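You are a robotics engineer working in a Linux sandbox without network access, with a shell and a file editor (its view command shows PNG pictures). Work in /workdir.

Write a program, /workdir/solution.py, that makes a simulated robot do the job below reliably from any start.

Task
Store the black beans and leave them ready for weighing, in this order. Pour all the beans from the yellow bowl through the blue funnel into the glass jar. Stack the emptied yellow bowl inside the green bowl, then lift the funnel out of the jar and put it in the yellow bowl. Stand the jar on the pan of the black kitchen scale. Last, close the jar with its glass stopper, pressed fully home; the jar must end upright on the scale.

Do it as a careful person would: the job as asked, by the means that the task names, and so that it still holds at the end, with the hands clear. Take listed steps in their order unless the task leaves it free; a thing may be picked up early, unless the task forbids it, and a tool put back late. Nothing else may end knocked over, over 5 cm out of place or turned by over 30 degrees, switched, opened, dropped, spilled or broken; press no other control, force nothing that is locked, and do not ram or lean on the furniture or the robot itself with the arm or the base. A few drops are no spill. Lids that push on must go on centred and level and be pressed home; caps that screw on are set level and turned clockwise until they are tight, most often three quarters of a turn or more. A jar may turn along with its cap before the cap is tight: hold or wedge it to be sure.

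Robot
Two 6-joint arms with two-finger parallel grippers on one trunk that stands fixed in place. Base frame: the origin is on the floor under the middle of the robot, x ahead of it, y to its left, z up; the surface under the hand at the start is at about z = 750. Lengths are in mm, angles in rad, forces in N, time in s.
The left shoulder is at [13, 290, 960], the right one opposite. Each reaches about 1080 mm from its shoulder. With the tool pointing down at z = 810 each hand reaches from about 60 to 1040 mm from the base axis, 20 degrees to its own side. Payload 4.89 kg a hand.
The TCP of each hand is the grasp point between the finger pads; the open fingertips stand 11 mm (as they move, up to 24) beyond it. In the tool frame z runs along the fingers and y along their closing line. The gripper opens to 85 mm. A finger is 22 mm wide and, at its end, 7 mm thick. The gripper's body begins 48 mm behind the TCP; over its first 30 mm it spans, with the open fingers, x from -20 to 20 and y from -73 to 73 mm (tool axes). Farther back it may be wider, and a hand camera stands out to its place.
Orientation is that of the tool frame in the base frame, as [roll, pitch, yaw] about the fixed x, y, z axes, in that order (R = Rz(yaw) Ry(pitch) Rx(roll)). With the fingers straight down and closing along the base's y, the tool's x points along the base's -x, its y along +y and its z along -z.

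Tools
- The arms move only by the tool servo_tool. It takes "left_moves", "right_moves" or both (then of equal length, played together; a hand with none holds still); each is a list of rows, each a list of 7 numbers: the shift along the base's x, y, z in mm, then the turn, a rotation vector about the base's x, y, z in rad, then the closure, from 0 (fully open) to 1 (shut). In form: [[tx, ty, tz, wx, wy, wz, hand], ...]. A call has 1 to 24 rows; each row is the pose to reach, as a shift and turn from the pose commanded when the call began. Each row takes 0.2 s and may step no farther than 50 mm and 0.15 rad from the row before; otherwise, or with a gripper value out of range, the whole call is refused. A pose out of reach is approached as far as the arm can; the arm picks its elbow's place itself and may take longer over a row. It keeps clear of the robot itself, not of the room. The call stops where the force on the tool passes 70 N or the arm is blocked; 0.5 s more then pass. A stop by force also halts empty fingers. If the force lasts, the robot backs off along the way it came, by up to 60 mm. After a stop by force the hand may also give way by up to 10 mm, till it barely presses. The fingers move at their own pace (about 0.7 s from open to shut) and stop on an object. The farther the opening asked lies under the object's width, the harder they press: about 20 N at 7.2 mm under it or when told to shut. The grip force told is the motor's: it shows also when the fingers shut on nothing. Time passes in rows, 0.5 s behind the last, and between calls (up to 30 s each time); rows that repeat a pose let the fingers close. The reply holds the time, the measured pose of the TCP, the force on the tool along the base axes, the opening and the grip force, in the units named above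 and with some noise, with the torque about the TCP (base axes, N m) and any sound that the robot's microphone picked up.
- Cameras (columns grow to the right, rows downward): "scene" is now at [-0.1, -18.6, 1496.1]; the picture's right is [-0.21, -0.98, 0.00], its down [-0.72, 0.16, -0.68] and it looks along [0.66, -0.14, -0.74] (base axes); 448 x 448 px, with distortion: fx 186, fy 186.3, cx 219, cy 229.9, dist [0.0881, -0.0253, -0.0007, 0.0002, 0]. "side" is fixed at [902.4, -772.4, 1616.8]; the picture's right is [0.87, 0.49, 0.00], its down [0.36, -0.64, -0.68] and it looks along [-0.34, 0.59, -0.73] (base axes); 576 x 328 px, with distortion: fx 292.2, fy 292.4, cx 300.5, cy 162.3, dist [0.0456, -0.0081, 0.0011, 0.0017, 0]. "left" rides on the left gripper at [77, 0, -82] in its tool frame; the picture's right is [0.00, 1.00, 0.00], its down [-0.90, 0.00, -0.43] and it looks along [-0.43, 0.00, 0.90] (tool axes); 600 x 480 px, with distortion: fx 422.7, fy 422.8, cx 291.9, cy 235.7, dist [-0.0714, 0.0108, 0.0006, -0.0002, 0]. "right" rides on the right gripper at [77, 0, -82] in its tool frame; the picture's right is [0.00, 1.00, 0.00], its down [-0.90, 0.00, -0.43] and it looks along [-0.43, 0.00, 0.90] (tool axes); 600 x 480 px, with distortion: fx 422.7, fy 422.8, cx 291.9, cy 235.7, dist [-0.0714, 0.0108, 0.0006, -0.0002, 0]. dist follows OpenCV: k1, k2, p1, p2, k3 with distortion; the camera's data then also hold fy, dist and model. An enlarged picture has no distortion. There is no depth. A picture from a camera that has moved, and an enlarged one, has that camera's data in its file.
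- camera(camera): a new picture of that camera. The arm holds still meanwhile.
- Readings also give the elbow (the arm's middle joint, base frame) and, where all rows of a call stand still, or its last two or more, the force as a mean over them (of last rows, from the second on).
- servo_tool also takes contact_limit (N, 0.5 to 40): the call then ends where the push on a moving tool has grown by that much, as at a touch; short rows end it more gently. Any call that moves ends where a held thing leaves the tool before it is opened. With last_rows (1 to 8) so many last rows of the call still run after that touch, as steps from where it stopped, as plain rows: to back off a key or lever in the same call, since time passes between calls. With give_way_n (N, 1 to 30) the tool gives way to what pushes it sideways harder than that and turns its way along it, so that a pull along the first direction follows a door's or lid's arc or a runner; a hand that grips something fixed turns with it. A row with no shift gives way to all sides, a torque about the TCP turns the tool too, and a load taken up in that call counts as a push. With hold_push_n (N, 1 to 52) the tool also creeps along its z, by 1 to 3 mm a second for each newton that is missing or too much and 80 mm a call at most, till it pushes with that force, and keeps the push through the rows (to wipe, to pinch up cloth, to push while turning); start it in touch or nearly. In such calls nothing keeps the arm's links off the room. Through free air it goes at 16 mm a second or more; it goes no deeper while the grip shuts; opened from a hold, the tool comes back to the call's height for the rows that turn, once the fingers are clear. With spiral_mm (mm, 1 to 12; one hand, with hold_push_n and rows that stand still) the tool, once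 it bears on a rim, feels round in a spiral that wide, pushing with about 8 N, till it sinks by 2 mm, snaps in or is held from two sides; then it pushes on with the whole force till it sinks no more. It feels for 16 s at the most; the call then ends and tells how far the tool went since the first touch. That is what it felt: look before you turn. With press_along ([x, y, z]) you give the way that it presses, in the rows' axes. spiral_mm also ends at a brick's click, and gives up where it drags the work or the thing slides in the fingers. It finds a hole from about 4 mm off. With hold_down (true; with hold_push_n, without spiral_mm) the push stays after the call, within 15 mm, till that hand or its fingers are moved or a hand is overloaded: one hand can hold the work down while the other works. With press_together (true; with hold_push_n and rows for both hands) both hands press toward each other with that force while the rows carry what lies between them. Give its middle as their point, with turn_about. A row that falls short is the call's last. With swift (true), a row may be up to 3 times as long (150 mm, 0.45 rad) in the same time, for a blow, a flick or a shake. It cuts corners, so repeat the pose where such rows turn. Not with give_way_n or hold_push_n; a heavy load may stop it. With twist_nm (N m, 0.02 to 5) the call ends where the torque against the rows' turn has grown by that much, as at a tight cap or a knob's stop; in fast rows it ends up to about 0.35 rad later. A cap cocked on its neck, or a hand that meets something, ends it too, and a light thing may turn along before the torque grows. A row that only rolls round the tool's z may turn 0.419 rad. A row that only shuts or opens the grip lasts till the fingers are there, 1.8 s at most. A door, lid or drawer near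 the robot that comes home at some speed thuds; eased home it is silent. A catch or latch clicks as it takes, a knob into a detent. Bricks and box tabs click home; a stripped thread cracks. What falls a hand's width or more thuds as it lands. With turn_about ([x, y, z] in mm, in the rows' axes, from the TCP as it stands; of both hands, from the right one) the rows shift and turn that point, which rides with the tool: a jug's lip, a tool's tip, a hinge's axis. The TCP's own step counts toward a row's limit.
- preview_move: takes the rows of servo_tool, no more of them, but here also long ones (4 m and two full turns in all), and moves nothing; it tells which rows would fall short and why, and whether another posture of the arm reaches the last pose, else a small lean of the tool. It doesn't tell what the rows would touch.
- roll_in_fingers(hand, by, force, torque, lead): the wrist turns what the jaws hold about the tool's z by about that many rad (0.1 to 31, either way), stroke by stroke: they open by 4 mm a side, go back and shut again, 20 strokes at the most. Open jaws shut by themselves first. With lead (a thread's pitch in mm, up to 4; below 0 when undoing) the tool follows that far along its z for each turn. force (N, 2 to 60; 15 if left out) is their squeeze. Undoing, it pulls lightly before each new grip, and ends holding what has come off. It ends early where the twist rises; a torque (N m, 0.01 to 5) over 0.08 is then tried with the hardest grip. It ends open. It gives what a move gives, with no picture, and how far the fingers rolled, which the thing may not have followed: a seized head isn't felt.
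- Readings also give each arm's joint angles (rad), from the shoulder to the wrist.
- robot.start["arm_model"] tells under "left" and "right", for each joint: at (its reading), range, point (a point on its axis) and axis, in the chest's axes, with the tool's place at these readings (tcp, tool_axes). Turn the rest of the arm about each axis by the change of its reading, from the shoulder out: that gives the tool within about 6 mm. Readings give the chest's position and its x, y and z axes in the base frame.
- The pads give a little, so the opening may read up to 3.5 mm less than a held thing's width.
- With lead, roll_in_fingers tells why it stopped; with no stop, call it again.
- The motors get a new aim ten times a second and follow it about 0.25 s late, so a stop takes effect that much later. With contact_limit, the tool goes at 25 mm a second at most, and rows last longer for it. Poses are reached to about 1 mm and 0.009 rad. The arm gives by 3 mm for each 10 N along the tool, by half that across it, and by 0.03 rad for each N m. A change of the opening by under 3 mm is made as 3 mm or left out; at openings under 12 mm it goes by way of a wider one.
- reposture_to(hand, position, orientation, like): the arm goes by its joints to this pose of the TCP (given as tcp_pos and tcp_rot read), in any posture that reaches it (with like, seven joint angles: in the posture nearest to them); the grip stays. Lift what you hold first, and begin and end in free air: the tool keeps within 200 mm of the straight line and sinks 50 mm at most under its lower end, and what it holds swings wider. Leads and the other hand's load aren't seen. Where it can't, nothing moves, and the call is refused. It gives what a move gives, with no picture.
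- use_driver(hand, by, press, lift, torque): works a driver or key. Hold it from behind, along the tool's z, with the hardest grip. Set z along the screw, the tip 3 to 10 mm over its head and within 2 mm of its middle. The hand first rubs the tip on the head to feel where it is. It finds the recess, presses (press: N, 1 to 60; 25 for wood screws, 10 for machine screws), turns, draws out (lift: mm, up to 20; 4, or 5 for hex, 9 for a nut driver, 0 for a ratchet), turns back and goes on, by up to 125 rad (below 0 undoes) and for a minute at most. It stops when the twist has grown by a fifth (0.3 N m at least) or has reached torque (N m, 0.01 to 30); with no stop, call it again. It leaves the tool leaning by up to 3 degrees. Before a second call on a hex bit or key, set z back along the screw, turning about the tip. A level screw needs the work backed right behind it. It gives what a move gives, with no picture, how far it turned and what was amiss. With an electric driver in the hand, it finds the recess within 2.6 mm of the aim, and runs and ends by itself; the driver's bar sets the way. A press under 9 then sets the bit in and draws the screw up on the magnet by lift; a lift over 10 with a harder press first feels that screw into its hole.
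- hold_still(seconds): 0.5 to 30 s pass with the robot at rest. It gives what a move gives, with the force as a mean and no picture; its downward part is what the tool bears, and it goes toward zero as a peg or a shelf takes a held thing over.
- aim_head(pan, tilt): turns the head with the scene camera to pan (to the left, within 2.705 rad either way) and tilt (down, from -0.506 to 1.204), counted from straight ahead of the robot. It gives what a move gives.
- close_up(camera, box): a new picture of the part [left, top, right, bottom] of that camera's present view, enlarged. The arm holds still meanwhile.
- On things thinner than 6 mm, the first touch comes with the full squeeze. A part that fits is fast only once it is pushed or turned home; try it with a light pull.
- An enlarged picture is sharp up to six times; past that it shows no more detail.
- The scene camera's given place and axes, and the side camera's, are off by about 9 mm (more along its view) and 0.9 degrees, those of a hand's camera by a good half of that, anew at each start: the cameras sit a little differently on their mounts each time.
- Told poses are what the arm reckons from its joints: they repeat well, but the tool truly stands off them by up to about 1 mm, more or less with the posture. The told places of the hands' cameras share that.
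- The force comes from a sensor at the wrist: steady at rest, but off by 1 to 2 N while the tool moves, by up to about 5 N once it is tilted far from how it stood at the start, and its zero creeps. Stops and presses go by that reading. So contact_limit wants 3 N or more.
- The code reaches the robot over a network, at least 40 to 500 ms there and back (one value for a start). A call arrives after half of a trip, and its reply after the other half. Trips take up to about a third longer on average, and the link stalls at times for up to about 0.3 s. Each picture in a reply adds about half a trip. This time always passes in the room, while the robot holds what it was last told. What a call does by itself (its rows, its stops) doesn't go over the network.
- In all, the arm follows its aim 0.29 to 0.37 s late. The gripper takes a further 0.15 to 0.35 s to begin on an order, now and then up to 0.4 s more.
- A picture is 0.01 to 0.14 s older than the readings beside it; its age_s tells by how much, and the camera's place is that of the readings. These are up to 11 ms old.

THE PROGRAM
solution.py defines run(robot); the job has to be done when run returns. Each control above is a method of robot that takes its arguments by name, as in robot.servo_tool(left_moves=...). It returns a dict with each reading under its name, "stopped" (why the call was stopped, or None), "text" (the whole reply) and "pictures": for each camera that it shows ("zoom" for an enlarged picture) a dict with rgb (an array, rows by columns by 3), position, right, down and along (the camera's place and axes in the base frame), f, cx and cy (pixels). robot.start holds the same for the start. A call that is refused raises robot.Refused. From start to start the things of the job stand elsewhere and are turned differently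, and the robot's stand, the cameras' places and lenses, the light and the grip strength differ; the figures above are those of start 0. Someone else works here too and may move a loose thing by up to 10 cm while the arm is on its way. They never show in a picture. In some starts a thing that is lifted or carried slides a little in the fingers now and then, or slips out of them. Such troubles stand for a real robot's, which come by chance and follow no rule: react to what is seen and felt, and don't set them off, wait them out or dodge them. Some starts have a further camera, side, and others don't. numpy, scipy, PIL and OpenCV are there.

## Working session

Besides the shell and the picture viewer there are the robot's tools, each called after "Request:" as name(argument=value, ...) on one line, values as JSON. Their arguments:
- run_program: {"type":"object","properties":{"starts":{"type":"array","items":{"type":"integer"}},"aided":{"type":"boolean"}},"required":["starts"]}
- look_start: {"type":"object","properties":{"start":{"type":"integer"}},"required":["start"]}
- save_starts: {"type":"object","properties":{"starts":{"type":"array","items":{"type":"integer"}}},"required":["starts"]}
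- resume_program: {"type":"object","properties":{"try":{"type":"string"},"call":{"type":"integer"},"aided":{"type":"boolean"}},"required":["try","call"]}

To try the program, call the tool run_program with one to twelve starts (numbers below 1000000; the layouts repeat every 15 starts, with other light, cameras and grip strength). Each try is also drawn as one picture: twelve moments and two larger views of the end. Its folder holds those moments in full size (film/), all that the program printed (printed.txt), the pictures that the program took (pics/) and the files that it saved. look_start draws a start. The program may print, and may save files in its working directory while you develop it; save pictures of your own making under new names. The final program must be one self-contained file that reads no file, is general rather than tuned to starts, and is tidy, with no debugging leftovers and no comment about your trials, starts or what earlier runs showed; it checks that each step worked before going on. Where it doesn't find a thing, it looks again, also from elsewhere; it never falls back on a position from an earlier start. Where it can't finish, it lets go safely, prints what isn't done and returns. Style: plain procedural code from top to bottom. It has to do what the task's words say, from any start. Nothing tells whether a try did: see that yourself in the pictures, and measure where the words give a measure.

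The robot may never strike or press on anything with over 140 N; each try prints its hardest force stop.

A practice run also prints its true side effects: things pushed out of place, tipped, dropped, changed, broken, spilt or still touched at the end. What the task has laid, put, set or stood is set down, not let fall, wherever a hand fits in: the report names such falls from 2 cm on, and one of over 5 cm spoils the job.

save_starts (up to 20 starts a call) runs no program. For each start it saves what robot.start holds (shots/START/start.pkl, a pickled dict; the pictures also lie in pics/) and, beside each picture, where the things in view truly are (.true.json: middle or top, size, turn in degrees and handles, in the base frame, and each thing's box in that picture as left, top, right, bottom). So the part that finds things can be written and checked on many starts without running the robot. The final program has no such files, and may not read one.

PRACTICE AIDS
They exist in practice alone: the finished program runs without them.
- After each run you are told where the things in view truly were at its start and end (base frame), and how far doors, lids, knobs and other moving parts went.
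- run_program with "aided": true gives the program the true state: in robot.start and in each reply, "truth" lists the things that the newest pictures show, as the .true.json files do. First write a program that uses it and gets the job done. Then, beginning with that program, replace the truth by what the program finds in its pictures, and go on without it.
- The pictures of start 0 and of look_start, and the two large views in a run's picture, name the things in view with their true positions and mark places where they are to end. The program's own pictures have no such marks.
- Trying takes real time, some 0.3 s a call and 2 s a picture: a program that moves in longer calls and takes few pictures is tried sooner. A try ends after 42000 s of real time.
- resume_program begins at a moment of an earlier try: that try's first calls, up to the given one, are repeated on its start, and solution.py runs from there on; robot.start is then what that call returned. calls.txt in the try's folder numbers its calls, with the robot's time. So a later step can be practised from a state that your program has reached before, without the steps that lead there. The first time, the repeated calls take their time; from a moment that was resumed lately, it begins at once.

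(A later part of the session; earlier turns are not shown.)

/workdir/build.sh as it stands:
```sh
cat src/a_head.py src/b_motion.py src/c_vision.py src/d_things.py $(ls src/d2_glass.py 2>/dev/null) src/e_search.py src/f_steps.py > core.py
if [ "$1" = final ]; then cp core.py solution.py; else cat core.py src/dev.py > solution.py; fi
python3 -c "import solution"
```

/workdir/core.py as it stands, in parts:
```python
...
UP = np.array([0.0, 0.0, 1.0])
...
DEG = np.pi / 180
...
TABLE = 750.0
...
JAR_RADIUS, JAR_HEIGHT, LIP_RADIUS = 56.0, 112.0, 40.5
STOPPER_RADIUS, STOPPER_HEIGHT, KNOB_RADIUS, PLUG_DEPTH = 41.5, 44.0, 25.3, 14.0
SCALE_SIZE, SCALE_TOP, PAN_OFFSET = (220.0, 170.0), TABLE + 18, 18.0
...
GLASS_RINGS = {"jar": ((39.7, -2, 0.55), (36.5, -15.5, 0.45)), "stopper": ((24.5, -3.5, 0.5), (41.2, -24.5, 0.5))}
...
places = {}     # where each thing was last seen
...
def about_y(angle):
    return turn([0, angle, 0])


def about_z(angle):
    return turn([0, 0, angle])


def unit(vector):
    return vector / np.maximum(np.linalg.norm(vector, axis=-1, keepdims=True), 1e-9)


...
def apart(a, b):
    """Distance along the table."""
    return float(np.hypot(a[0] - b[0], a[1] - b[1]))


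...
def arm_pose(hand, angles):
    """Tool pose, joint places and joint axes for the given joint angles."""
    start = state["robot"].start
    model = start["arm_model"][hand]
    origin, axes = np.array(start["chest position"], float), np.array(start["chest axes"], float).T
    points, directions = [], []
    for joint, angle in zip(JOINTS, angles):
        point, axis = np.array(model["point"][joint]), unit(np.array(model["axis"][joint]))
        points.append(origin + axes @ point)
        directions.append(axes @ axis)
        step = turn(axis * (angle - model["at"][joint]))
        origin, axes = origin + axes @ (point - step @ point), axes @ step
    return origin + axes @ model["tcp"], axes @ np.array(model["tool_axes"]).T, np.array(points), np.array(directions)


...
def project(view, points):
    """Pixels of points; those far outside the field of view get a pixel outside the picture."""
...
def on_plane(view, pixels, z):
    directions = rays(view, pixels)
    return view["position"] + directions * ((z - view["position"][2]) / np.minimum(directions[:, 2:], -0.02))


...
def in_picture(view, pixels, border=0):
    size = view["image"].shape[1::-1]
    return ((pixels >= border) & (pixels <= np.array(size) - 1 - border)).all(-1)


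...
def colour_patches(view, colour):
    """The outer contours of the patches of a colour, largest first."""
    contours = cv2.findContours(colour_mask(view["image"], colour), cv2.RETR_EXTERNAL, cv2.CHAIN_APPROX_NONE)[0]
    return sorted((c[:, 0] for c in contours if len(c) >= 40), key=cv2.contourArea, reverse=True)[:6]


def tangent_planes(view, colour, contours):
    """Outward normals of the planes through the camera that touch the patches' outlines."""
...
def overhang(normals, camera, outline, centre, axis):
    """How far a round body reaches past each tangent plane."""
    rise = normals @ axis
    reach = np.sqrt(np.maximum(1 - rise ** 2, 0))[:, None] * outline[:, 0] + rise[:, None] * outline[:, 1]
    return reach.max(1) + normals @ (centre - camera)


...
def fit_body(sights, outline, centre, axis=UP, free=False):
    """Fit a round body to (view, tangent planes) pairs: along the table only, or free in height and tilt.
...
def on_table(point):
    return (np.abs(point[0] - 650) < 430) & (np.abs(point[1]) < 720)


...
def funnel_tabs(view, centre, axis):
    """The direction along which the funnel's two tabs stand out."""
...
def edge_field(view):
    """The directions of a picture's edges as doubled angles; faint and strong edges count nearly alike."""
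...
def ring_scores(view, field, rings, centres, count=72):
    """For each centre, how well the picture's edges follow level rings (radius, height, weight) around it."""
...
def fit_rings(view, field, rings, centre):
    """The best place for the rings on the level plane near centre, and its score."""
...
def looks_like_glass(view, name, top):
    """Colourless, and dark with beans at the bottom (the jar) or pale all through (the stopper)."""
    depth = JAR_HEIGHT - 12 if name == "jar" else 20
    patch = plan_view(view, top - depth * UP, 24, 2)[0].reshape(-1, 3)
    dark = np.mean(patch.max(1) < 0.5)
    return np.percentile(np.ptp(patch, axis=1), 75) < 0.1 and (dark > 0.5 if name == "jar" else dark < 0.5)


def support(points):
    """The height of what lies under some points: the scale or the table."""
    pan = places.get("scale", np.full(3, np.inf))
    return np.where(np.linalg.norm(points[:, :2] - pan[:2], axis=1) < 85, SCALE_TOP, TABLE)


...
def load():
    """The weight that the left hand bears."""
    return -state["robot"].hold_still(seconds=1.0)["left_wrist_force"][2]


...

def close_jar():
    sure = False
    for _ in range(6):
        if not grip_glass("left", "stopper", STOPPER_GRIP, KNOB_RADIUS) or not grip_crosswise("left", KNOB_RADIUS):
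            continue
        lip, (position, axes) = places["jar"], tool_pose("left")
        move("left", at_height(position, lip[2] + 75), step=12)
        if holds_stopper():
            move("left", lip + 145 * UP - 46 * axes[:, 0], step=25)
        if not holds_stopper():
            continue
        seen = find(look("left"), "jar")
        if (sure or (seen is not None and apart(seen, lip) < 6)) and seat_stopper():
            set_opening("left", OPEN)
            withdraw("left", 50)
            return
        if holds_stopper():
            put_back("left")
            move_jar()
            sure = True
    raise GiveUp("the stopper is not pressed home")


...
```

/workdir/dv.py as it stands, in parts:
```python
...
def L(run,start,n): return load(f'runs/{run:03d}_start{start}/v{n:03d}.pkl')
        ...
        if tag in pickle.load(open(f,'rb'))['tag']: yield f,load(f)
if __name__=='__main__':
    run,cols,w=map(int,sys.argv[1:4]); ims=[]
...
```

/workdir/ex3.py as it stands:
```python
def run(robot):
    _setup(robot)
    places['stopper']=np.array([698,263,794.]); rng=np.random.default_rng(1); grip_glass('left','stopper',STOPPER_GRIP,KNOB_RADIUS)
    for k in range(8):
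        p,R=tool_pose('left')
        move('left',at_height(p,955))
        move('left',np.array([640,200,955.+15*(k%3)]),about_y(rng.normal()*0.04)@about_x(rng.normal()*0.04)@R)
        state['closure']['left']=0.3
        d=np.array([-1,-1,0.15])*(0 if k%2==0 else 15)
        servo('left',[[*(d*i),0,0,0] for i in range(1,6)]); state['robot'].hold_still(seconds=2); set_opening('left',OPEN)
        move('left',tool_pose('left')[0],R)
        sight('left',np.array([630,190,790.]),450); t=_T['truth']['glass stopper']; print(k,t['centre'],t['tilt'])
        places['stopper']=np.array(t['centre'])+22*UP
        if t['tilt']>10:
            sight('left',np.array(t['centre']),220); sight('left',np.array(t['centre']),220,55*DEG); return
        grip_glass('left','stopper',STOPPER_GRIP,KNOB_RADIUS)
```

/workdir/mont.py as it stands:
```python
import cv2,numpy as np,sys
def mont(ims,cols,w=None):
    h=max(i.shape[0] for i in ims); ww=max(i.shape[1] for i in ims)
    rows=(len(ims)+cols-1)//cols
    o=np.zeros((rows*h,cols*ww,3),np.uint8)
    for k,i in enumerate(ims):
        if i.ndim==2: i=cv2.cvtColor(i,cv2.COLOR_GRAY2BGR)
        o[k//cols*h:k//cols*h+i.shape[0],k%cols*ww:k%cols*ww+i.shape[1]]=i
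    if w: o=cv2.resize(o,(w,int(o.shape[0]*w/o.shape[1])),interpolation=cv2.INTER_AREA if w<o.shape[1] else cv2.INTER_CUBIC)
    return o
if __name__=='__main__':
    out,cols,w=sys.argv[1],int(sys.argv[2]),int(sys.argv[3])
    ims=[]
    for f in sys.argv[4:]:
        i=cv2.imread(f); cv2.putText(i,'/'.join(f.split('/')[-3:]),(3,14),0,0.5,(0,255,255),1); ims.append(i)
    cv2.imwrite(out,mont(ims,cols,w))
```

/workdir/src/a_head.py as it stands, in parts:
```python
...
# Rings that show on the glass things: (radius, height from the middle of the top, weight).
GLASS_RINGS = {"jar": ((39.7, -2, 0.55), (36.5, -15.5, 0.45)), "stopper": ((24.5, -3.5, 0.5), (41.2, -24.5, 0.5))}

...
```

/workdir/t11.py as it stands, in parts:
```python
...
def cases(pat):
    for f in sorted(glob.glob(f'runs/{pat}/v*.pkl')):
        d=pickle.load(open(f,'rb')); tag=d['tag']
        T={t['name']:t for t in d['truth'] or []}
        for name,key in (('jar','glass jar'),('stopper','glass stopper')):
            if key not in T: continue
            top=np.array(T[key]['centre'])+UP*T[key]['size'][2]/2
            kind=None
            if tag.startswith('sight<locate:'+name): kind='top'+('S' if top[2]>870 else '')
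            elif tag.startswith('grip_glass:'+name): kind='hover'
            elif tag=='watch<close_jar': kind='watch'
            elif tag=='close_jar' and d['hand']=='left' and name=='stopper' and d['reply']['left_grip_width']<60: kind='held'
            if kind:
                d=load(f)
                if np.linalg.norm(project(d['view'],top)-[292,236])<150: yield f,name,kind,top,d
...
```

View /workdir/v/a.png

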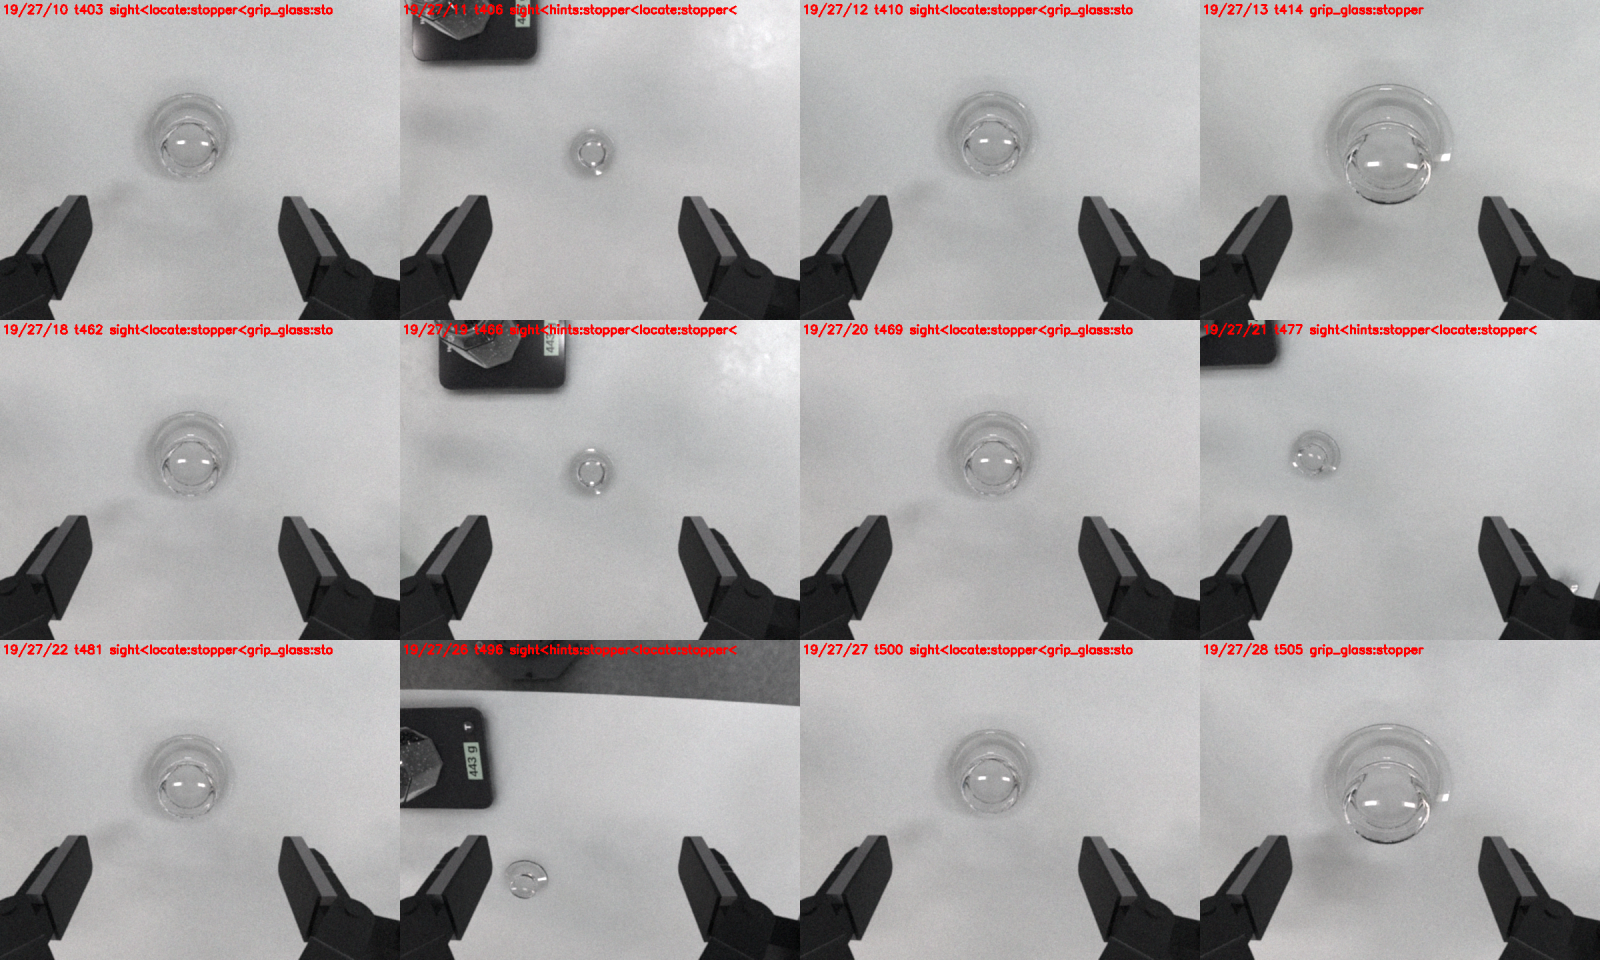

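```bash
cd /workdir && cat > t18.py <<'E'
from dv import *
import core,inspect,time,os
from multiprocessing import Pool
cv2.setNumThreads(1)
def cands(view,name):
    field, rings = edge_field(view), GLASS_RINGS[name]
    pixels = np.mgrid[0:field.shape[1]:4, 0:field.shape[0]:4].reshape(2, -1).T
    centres = np.zeros((0, 3))
    for floor in (TABLE, SCALE_TOP):
        tops = on_plane(view, pixels, floor + (JAR_HEIGHT if name == "jar" else STOPPER_HEIGHT))
        centres = np.vstack([centres, tops[support(tops) == floor]])
    centres = centres[on_table(centres.T) & (unit(view["position"] - centres)[:, 2] > 0.58)][:32000]
    scores = ring_scores(view, cv2.GaussianBlur(field, (0, 0), 1.5), rings, centres, 24); out=[]
    for _ in range(8):
        guess = centres[scores.argmax()]
        scores[np.linalg.norm(centres - guess, axis=1) < 9] = -1
        centre, score = fit_rings(view, field, rings, guess)
        out.append((centre,score,looks_like_glass(view, name, centre)))
    return out
def job(a):
    f,name,kind=a; d=load(f); places.clear(); places.update(d['places'])
    k=d['known'].get('glass '+name); v=d['view']
    t=None if k is None else np.array(k['centre'])+(22 if name=='stopper' else 56)*UP
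    C=cands(v,name); near=lambda c: t is not None and apart(c,t)<5
    tr=max([s for c,s,g in C if g and near(c)],default=None); fa=max([(s,round(apart(c,t)) if t is not None else -1) for c,s,g in C if g and not near(c)],default=(0,0))
    vis=t is not None and in_picture(v,project(v,t),30)
    return f[5:-4],name,kind,bool(vis),tr,fa
J=[]
for f in sorted(glob.glob('runs/01[4579]*/v*.pkl')):
    d=pickle.load(open(f,'rb')); t=d['tag']
    for name in('jar','stopper'):
        if t.startswith('sight<hints:'+name): J.append((f,name,'far'))
        elif t.startswith('sight<locate:'+name): J.append((f,name,'close'))
        elif t.startswith('grip_glass:'+name): J.append((f,name,'grip'))
    if t=='close_jar': J.append((f,'jar','past'))
if __name__=='__main__':
  with Pool() as P: R=P.map(job,J)
  for name in('jar','stopper'):
    for kind in('far','close','grip','past'):
        r=[x for x in R if x[1:3]==(name,kind)]
        if not r: continue
        tr=sorted((round(float(x[4] or 0),2),x[0]) for x in r if x[3]); print(name,kind,len(r),'true',[a for a,_ in tr][:14],'median',tr[len(tr)//2][0] if tr else None,tr[:2])
        print('    false',[(round(float(x[5][0]),2),x[5][1],round(float(x[4] or 0),2)) for x in sorted(r,key=lambda x:-x[5][0])[:7]])
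E
time python3 t18.py
```

```text
jar close 27 true [0.76, 0.78, 0.79, 0.79, 0.79, 0.8, 0.81, 0.81, 0.81, 0.81, 0.82, 0.82, 0.82, 0.82] median 0.82 [(0.76, '017_start35/v064'), (0.78, '015_start18/v062')]
    false [(0.68, 5, 0.83), (0.54, 6, 0.83), (0.51, 6, 0.79), (0.48, 14, 0.85), (0.47, 17, 0.81), (0.46, 13, 0.84), (0.46, 17, 0.83)]
jar grip 27 true [0.82, 0.82, 0.82, 0.82, 0.83, 0.83, 0.83, 0.83, 0.83, 0.84, 0.84, 0.84, 0.85, 0.85] median 0.85 [(0.82, '015_start18/v063'), (0.82, '015_start19/v062')]
    false [(0.6, 5, 0.83), (0.57, 15, 0.87), (0.56, 17, 0.87), (0.56, 16, 0.86), (0.56, 17, 0.85), (0.55, 15, 0.87), (0.55, 17, 0.85)]
jar past 27 true [0.58, 0.64, 0.64, 0.65, 0.65, 0.65, 0.65, 0.66, 0.66, 0.66, 0.67, 0.68, 0.68, 0.68] median 0.68 [(0.58, '014_start14/v064'), (0.64, '017_start31/v065')]
    false [(0.62, 5, 0.72), (0.6, 9, 0.75), (0.6, 5, 0.7), (0.59, 6, 0.72), (0.56, 8, 0.68), (0.56, 6, 0.68), (0.56, 7, 0.68)]
stopper far 27 true [0.0, 0.33, 0.33, 0.34, 0.34, 0.38, 0.38, 0.38, 0.39, 0.4, 0.4, 0.42, 0.42, 0.44] median 0.42 [(0.0, '019_start27/v025'), (0.33, '014_start14/v061')]
    false [(0.45, 6, 0.54), (0.4, 13, 0.54), (0.39, 6, 0.5), (0.35, 13, 0.45), (0.33, 8, 0.42), (0.32, 10, 0.51), (0.32, 361, 0.38)]
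stopper close 74 true [0.27, 0.28, 0.28, 0.29, 0.3, 0.3, 0.3, 0.3, 0.31, 0.31, 0.31, 0.32, 0.32, 0.32] median 0.41 [(0.27, '019_start27/v022'), (0.28, '019_start27/v010')]
    false [(0.45, 6, 0.57), (0.42, 7, 0.55), (0.4, 7, 0.52), (0.39, 7, 0.5), (0.39, 7, 0.62), (0.39, 6, 0.53), (0.38, 8, 0.53)]
stopper grip 37 true [0.42, 0.42, 0.42, 0.42, 0.43, 0.43, 0.43, 0.43, 0.44, 0.45, 0.5, 0.51, 0.52, 0.52] median 0.55 [(0.42, '019_start27/v005'), (0.42, '019_start27/v016')]
    false [(0.36, 6, 0.63), (0.32, 6, 0.6), (0.3, 10, 0.61), (0.3, 10, 0.6), (0.29, 12, 0.6), (0.28, 12, 0.65), (0.28, 5, 0.59)]
real	0m14.415s
user	0m24.567s
sys	0m2.762s
```

```bash
cd /workdir && cat > t19.py <<'E'
from t18 import *
import matplotlib; matplotlib.use('Agg'); import matplotlib.pyplot as plt
rs=np.arange(14,46,0.5); hs=np.arange(-46,3,1.0)
def m(a):
    f,name,kind=a; d=load(f); v=d['view']; k=d['known'].get('glass stopper')
    if k is None: return None
    t=np.array(k['centre'])+22*UP
    if not in_picture(v,project(v,t),60): return None
    F=edge_field(v); dip=np.arcsin(unit(v['position']-t)[2])/DEG
    return kind,dip,np.array([[ring_scores(v,F,[(r,h,1)],t[None])[0] for r in rs] for h in hs])
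if __name__=='__main__':
    JJ=[j for j in J if j[1]=='stopper' and '019' not in j[0]]
    with Pool() as P: R=[r for r in P.map(m,JJ) if r]
    fig,ax=plt.subplots(2,3,figsize=(15,9))
    for i,kind in enumerate(('far','close','grip')):
        M=np.array([r[2] for r in R if r[0]==kind]); print(kind,len(M),np.round([r[1] for r in R if r[0]==kind]))
        for j,x in enumerate((M.mean(0),np.percentile(M,15,axis=0))):
            plt.colorbar(ax[j,i].imshow(x,origin='lower',extent=(rs[0],rs[-1],hs[0],hs[-1]),vmin=0,vmax=.6,cmap='nipy_spectral')); ax[j,i].set_title(kind)
    plt.tight_layout(); plt.savefig('v/a.png',dpi=80)
E
time python3 t19.py
```

```text
Traceback (most recent call last):
  File "/workdir/t19.py", line 2, in <module>
    import matplotlib; matplotlib.use('Agg'); import matplotlib.pyplot as plt
    ^^^^^^^^^^^^^^^^^
ModuleNotFoundError: No module named 'matplotlib'

real	0m0.879s
user	0m0.844s
sys	0m0.227s
```

View /workdir/v/a.png

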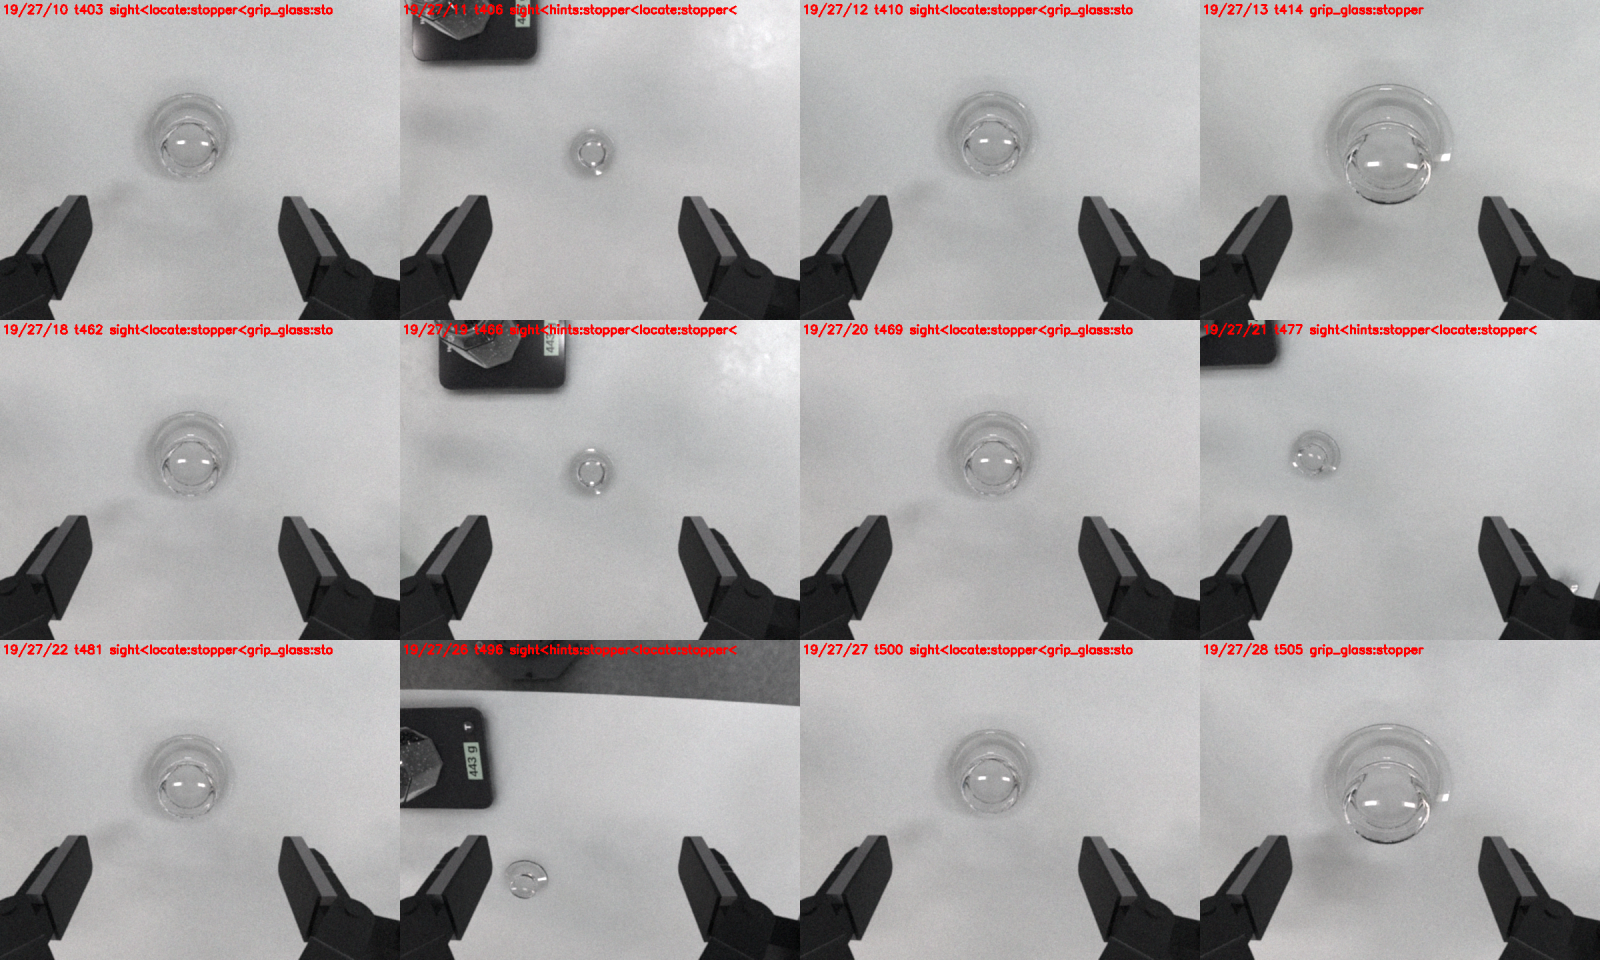

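```bash
cd /workdir && sed -i '/matplotlib/d;/plt\./d;/for j,x in/d' t19.py && cat >> t19.py <<'E'
        from scipy.ndimage import maximum_filter
        A=M.mean(0); pk=np.argwhere((A==maximum_filter(A,5))&(A>0.15))
        print('  ',[(float(rs[b]),float(hs[a]),round(float(A[a,b]),2),round(float(np.percentile(M[:,a,b],15)),2)) for a,b in sorted(pk,key=lambda p:-A[tuple(p)])[:7]])
E
python3 t19.py; sed -i 's/if g and not near(c)\]/if g and (t is None or apart(c,t)>45)]/' t18.py; python3 t18.py | grep -A1 stopper
```

```text
far 16 [57. 67. 62. 62. 57. 61. 63. 57. 63. 57. 56. 68. 57. 56. 62. 63.]
   [(43.0, -28.0, 0.55, 0.48), (25.0, 0.0, 0.45, 0.4), (21.0, -10.0, 0.34, 0.26), (37.0, -20.0, 0.3, 0.23), (34.0, -14.0, 0.3, 0.22), (18.0, -16.0, 0.29, 0.23), (20.0, -22.0, 0.28, 0.21)]
close 34 [68. 68. 68. 69. 67. 60. 68. 71. 67. 66. 67. 67. 66. 68. 67. 64. 69. 69.
 67. 68. 63. 68. 68. 67. 69. 65. 67. 67. 68. 65. 67. 68. 67. 68.]
   [(42.0, -26.0, 0.47, 0.36), (23.0, 2.0, 0.45, 0.41), (22.0, -15.0, 0.44, 0.39), (19.0, -8.0, 0.43, 0.36), (41.5, -32.0, 0.42, 0.34), (40.0, -41.0, 0.4, 0.33), (34.0, -23.0, 0.4, 0.34)]
grip 28 [59. 61. 60. 57. 59. 59. 60. 58. 57. 59. 57. 60. 58. 61. 60. 60. 59. 61.
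 57. 59. 57. 58. 59. 58. 58. 59. 59. 59.]
   [(25.0, -5.0, 0.56, 0.51), (41.5, -26.0, 0.48, 0.42), (22.5, -15.0, 0.46, 0.42), (38.5, -39.0, 0.37, 0.31), (18.5, -25.0, 0.36, 0.28), (35.5, -18.0, 0.32, 0.27), (18.0, -9.0, 0.31, 0.26)]
stopper far 27 true [0.0, 0.33, 0.33, 0.34, 0.34, 0.38, 0.38, 0.38, 0.39, 0.4, 0.4, 0.42, 0.42, 0.44] median 0.42 [(0.0, '019_start27/v025'), (0.33, '014_start14/v061')]
    false [(0.32, 361, 0.38), (0.23, 329, 0.39), (0.22, 456, 0.33), (0.21, 382, 0.42), (0.21, 333, 0.4), (0.2, 583, 0.34), (0.0, 0, 0.0)]
stopper close 74 true [0.27, 0.28, 0.28, 0.29, 0.3, 0.3, 0.3, 0.3, 0.31, 0.31, 0.31, 0.32, 0.32, 0.32] median 0.41 [(0.27, '019_start27/v022'), (0.28, '019_start27/v010')]
    false [(0.25, 412, 0.0), (0.0, 0, 0.0), (0.0, 0, 0.0), (0.0, 0, 0.0), (0.0, 0, 0.35), (0.0, 0, 0.32), (0.0, 0, 0.47)]
stopper grip 37 true [0.42, 0.42, 0.42, 0.42, 0.43, 0.43, 0.43, 0.43, 0.44, 0.45, 0.5, 0.51, 0.52, 0.52] median 0.55 [(0.42, '019_start27/v005'), (0.42, '019_start27/v016')]
    false [(0.13, 139, 0.42), (0.13, 139, 0.44), (0.13, 139, 0.42), (0.13, 141, 0.42), (0.13, 140, 0.43), (0.13, 140, 0.43), (0.12, 142, 0.43)]
```

```bash
cd /workdir && sed -i 's/"stopper": ((24.5, -3.5, 0.5), (41.2, -24.5, 0.5))/"stopper": ((24.5, -2.5, 0.5), (42.0, -26.0, 0.5))/' src/a_head.py && sh build.sh && sed -i 's/round(float(x\[4\] or 0),2)) for x in sorted/x[0][4:]) for x in sorted/' t18.py && python3 t18.py | grep -A1 stopper
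```

```text
stopper far 27 true [0.0, 0.32, 0.33, 0.34, 0.34, 0.39, 0.4, 0.4, 0.41, 0.42, 0.44, 0.45, 0.46, 0.47] median 0.45 [(0.0, '019_start27/v025'), (0.32, '019_start27/v011')]
    false [(0.31, 360, 'start32/v064'), (0.2, 381, 'start23/v094'), (0.19, 332, 'start15/v087'), (0.0, 0, 'start13/v063'), (0.0, 0, 'start13/v066'), (0.0, 0, 'start14/v061'), (0.0, 0, 'start18/v067')]
stopper close 74 true [0.28, 0.28, 0.28, 0.29, 0.3, 0.3, 0.3, 0.31, 0.31, 0.32, 0.32, 0.32, 0.32, 0.33] median 0.42 [(0.28, '019_start27/v010'), (0.28, '019_start27/v022')]
    false [(0.0, 0, 'start13/v062'), (0.0, 0, 'start13/v064'), (0.0, 0, 'start13/v065'), (0.0, 0, 'start13/v067'), (0.0, 0, 'start14/v062'), (0.0, 0, 'start9/v060'), (0.0, 0, 'start12/v060')]
stopper grip 37 true [0.38, 0.38, 0.38, 0.38, 0.39, 0.39, 0.39, 0.39, 0.39, 0.39, 0.44, 0.46, 0.47, 0.47] median 0.51 [(0.38, '019_start27/v005'), (0.38, '019_start27/v008')]
    false [(0.13, 140, 'start27/v005'), (0.12, 140, 'start27/v013'), (0.12, 141, 'start27/v028'), (0.12, 141, 'start27/v034'), (0.12, 141, 'start27/v037'), (0.12, 141, 'start27/v064'), (0.12, 142, 'start27/v002')]
```

```bash
cd /workdir && cat > t20.py <<'E'
from t18 import *
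ims=[]
for a in ((17,32,64),(15,23,94),(15,15,87),(14,13,62)):
    d=L(*a); places.clear(); places.update(d['places']); im=bgr(d['view'])
    for c,s,g in cands(d['view'],'stopper'):
        if s>0.18: p=tuple(int(x) for x in project(d['view'],c)); cv2.circle(im,p,3,(0,0,255) if g else (255,0,0),-1); cv2.putText(im,'%.2f'%s,p,0,.6,(0,0,255) if g else (255,0,0),2)
    ims.append(im)
cv2.imwrite('v/a.png',mont(ims,4,1600))
E
python3 t20.py
```

```text
(no output)
```

View /workdir/v/a.png

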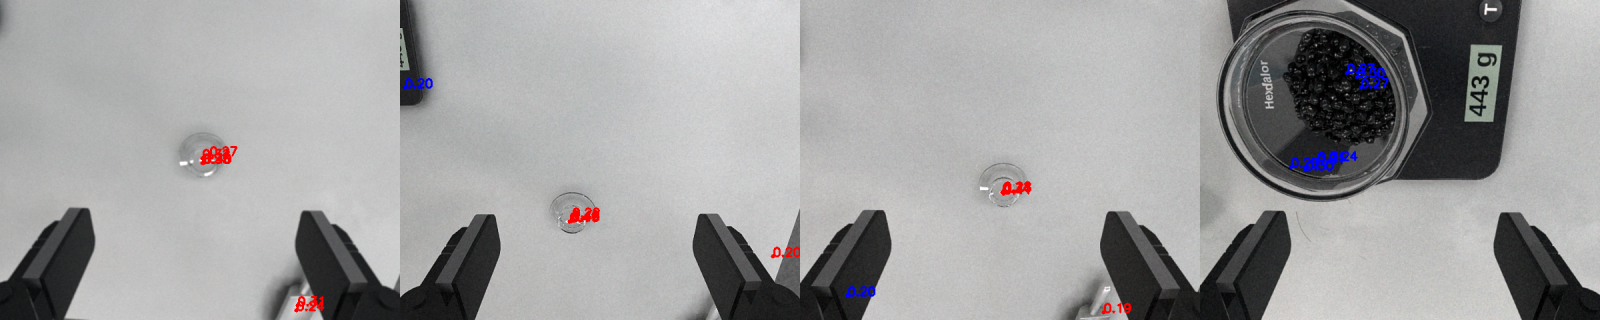

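```bash
cd /workdir && cat > t21.py <<'E'
from dv import *
import time
D=[L(16,12,n) for n in (1,2,3,4)]; S=[(d['view'],tangent_planes(d['view'],'blue',colour_patches(d['view'],'blue')[:1])) for d in D]
print([len(n) for v,n in S])
def fitall(S,O,mid):
    out=[]
    for tilt,az in [(0,0),(180,0)]+[(65,a) for a in range(0,360,45)]:
        ax=about_z(az*DEG)@about_y(tilt*DEG)@UP
        c,a,sh=fit_body(S,O,mid+25*ax,ax,free=True)
        out.append((np.mean(np.concatenate([np.abs(overhang(n,v['position'],O,c,a))<1.5 for v,n in S])),sh,c,a))
    return sorted(out,key=lambda o:-o[0])
for r in (10,12,13.5):
  O=np.array([(43.5,0),(39.5,-25),(r,-72)])
  for idx in ((1,2),(1,3),(0,1),(1,)):
    t=time.time(); o=fitall([S[i] for i in idx],O,np.array([840,-150,785.]))
    print(r,idx,[round(float(x[0]),2) for x in o[:6]],round(o[0][1],2),(o[0][2]-36*o[0][3]).round(1),round(np.arccos(o[0][3][2])/DEG),round(np.arctan2(o[0][3][1],o[0][3][0])/DEG),round(time.time()-t,1))
c,a=o[0][2:]
for v,_ in S: t=funnel_tabs(v,c,a); print(t.round(2),round(np.arctan2(t[1],t[0])/DEG))
E
python3 t21.py
```

```text
[205, 203, 250, 144]
10 (1, 2) [0.48, 0.48, 0.48, 0.38, 0.38, 0.37] 0.58 [ 847.6 -158.2  778.4] 60 149 0.6
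10 (1, 3) [0.46, 0.46, 0.46, 0.46, 0.46, 0.46] 0.42 [ 846.8 -157.8  777.6] 62 149 0.4
10 (0, 1) [0.46, 0.46, 0.46, 0.46, 0.38, 0.38] 0.58 [ 847.4 -157.9  774.6] 59 150 0.5
10 (1,) [0.48, 0.48, 0.48, 0.48, 0.44, 0.42] 0.46 [ 846.5 -158.2  774.2] 60 149 0.4
12 (1, 2) [0.47, 0.47, 0.47, 0.37, 0.37, 0.37] 0.58 [ 847.5 -158.2  778.7] 61 149 0.6
12 (1, 3) [0.45, 0.45, 0.41, 0.38, 0.38, 0.38] 0.38 [ 846.8 -157.8  777.6] 62 149 0.6
12 (0, 1) [0.43, 0.38, 0.37, 0.37, 0.37, 0.36] 0.54 [ 847.  -157.8  775.7] 60 150 0.5
12 (1,) [0.47, 0.47, 0.47, 0.47, 0.43, 0.41] 0.38 [ 846.4 -158.   774.7] 61 149 0.4
13.5 (1, 2) [0.47, 0.47, 0.47, 0.37, 0.37, 0.36] 0.58 [ 847.5 -158.2  778.5] 61 149 0.7
13.5 (1, 3) [0.45, 0.45, 0.45, 0.42, 0.39, 0.39] 0.38 [ 846.8 -157.7  777.6] 62 149 0.5
13.5 (0, 1) [0.43, 0.38, 0.36, 0.34, 0.34, 0.33] 0.5 [ 847.  -158.1  775.5] 60 149 0.5
13.5 (1,) [0.46, 0.46, 0.46, 0.46, 0.42, 0.41] 0.38 [ 846.4 -157.9  774.9] 61 150 0.5
[-0.05 -0.78  0.63] -94
[-0.17 -0.84  0.51] -101
[-0.22 -0.87  0.45] -104
[ 0.05 -0.7   0.72] -86
```

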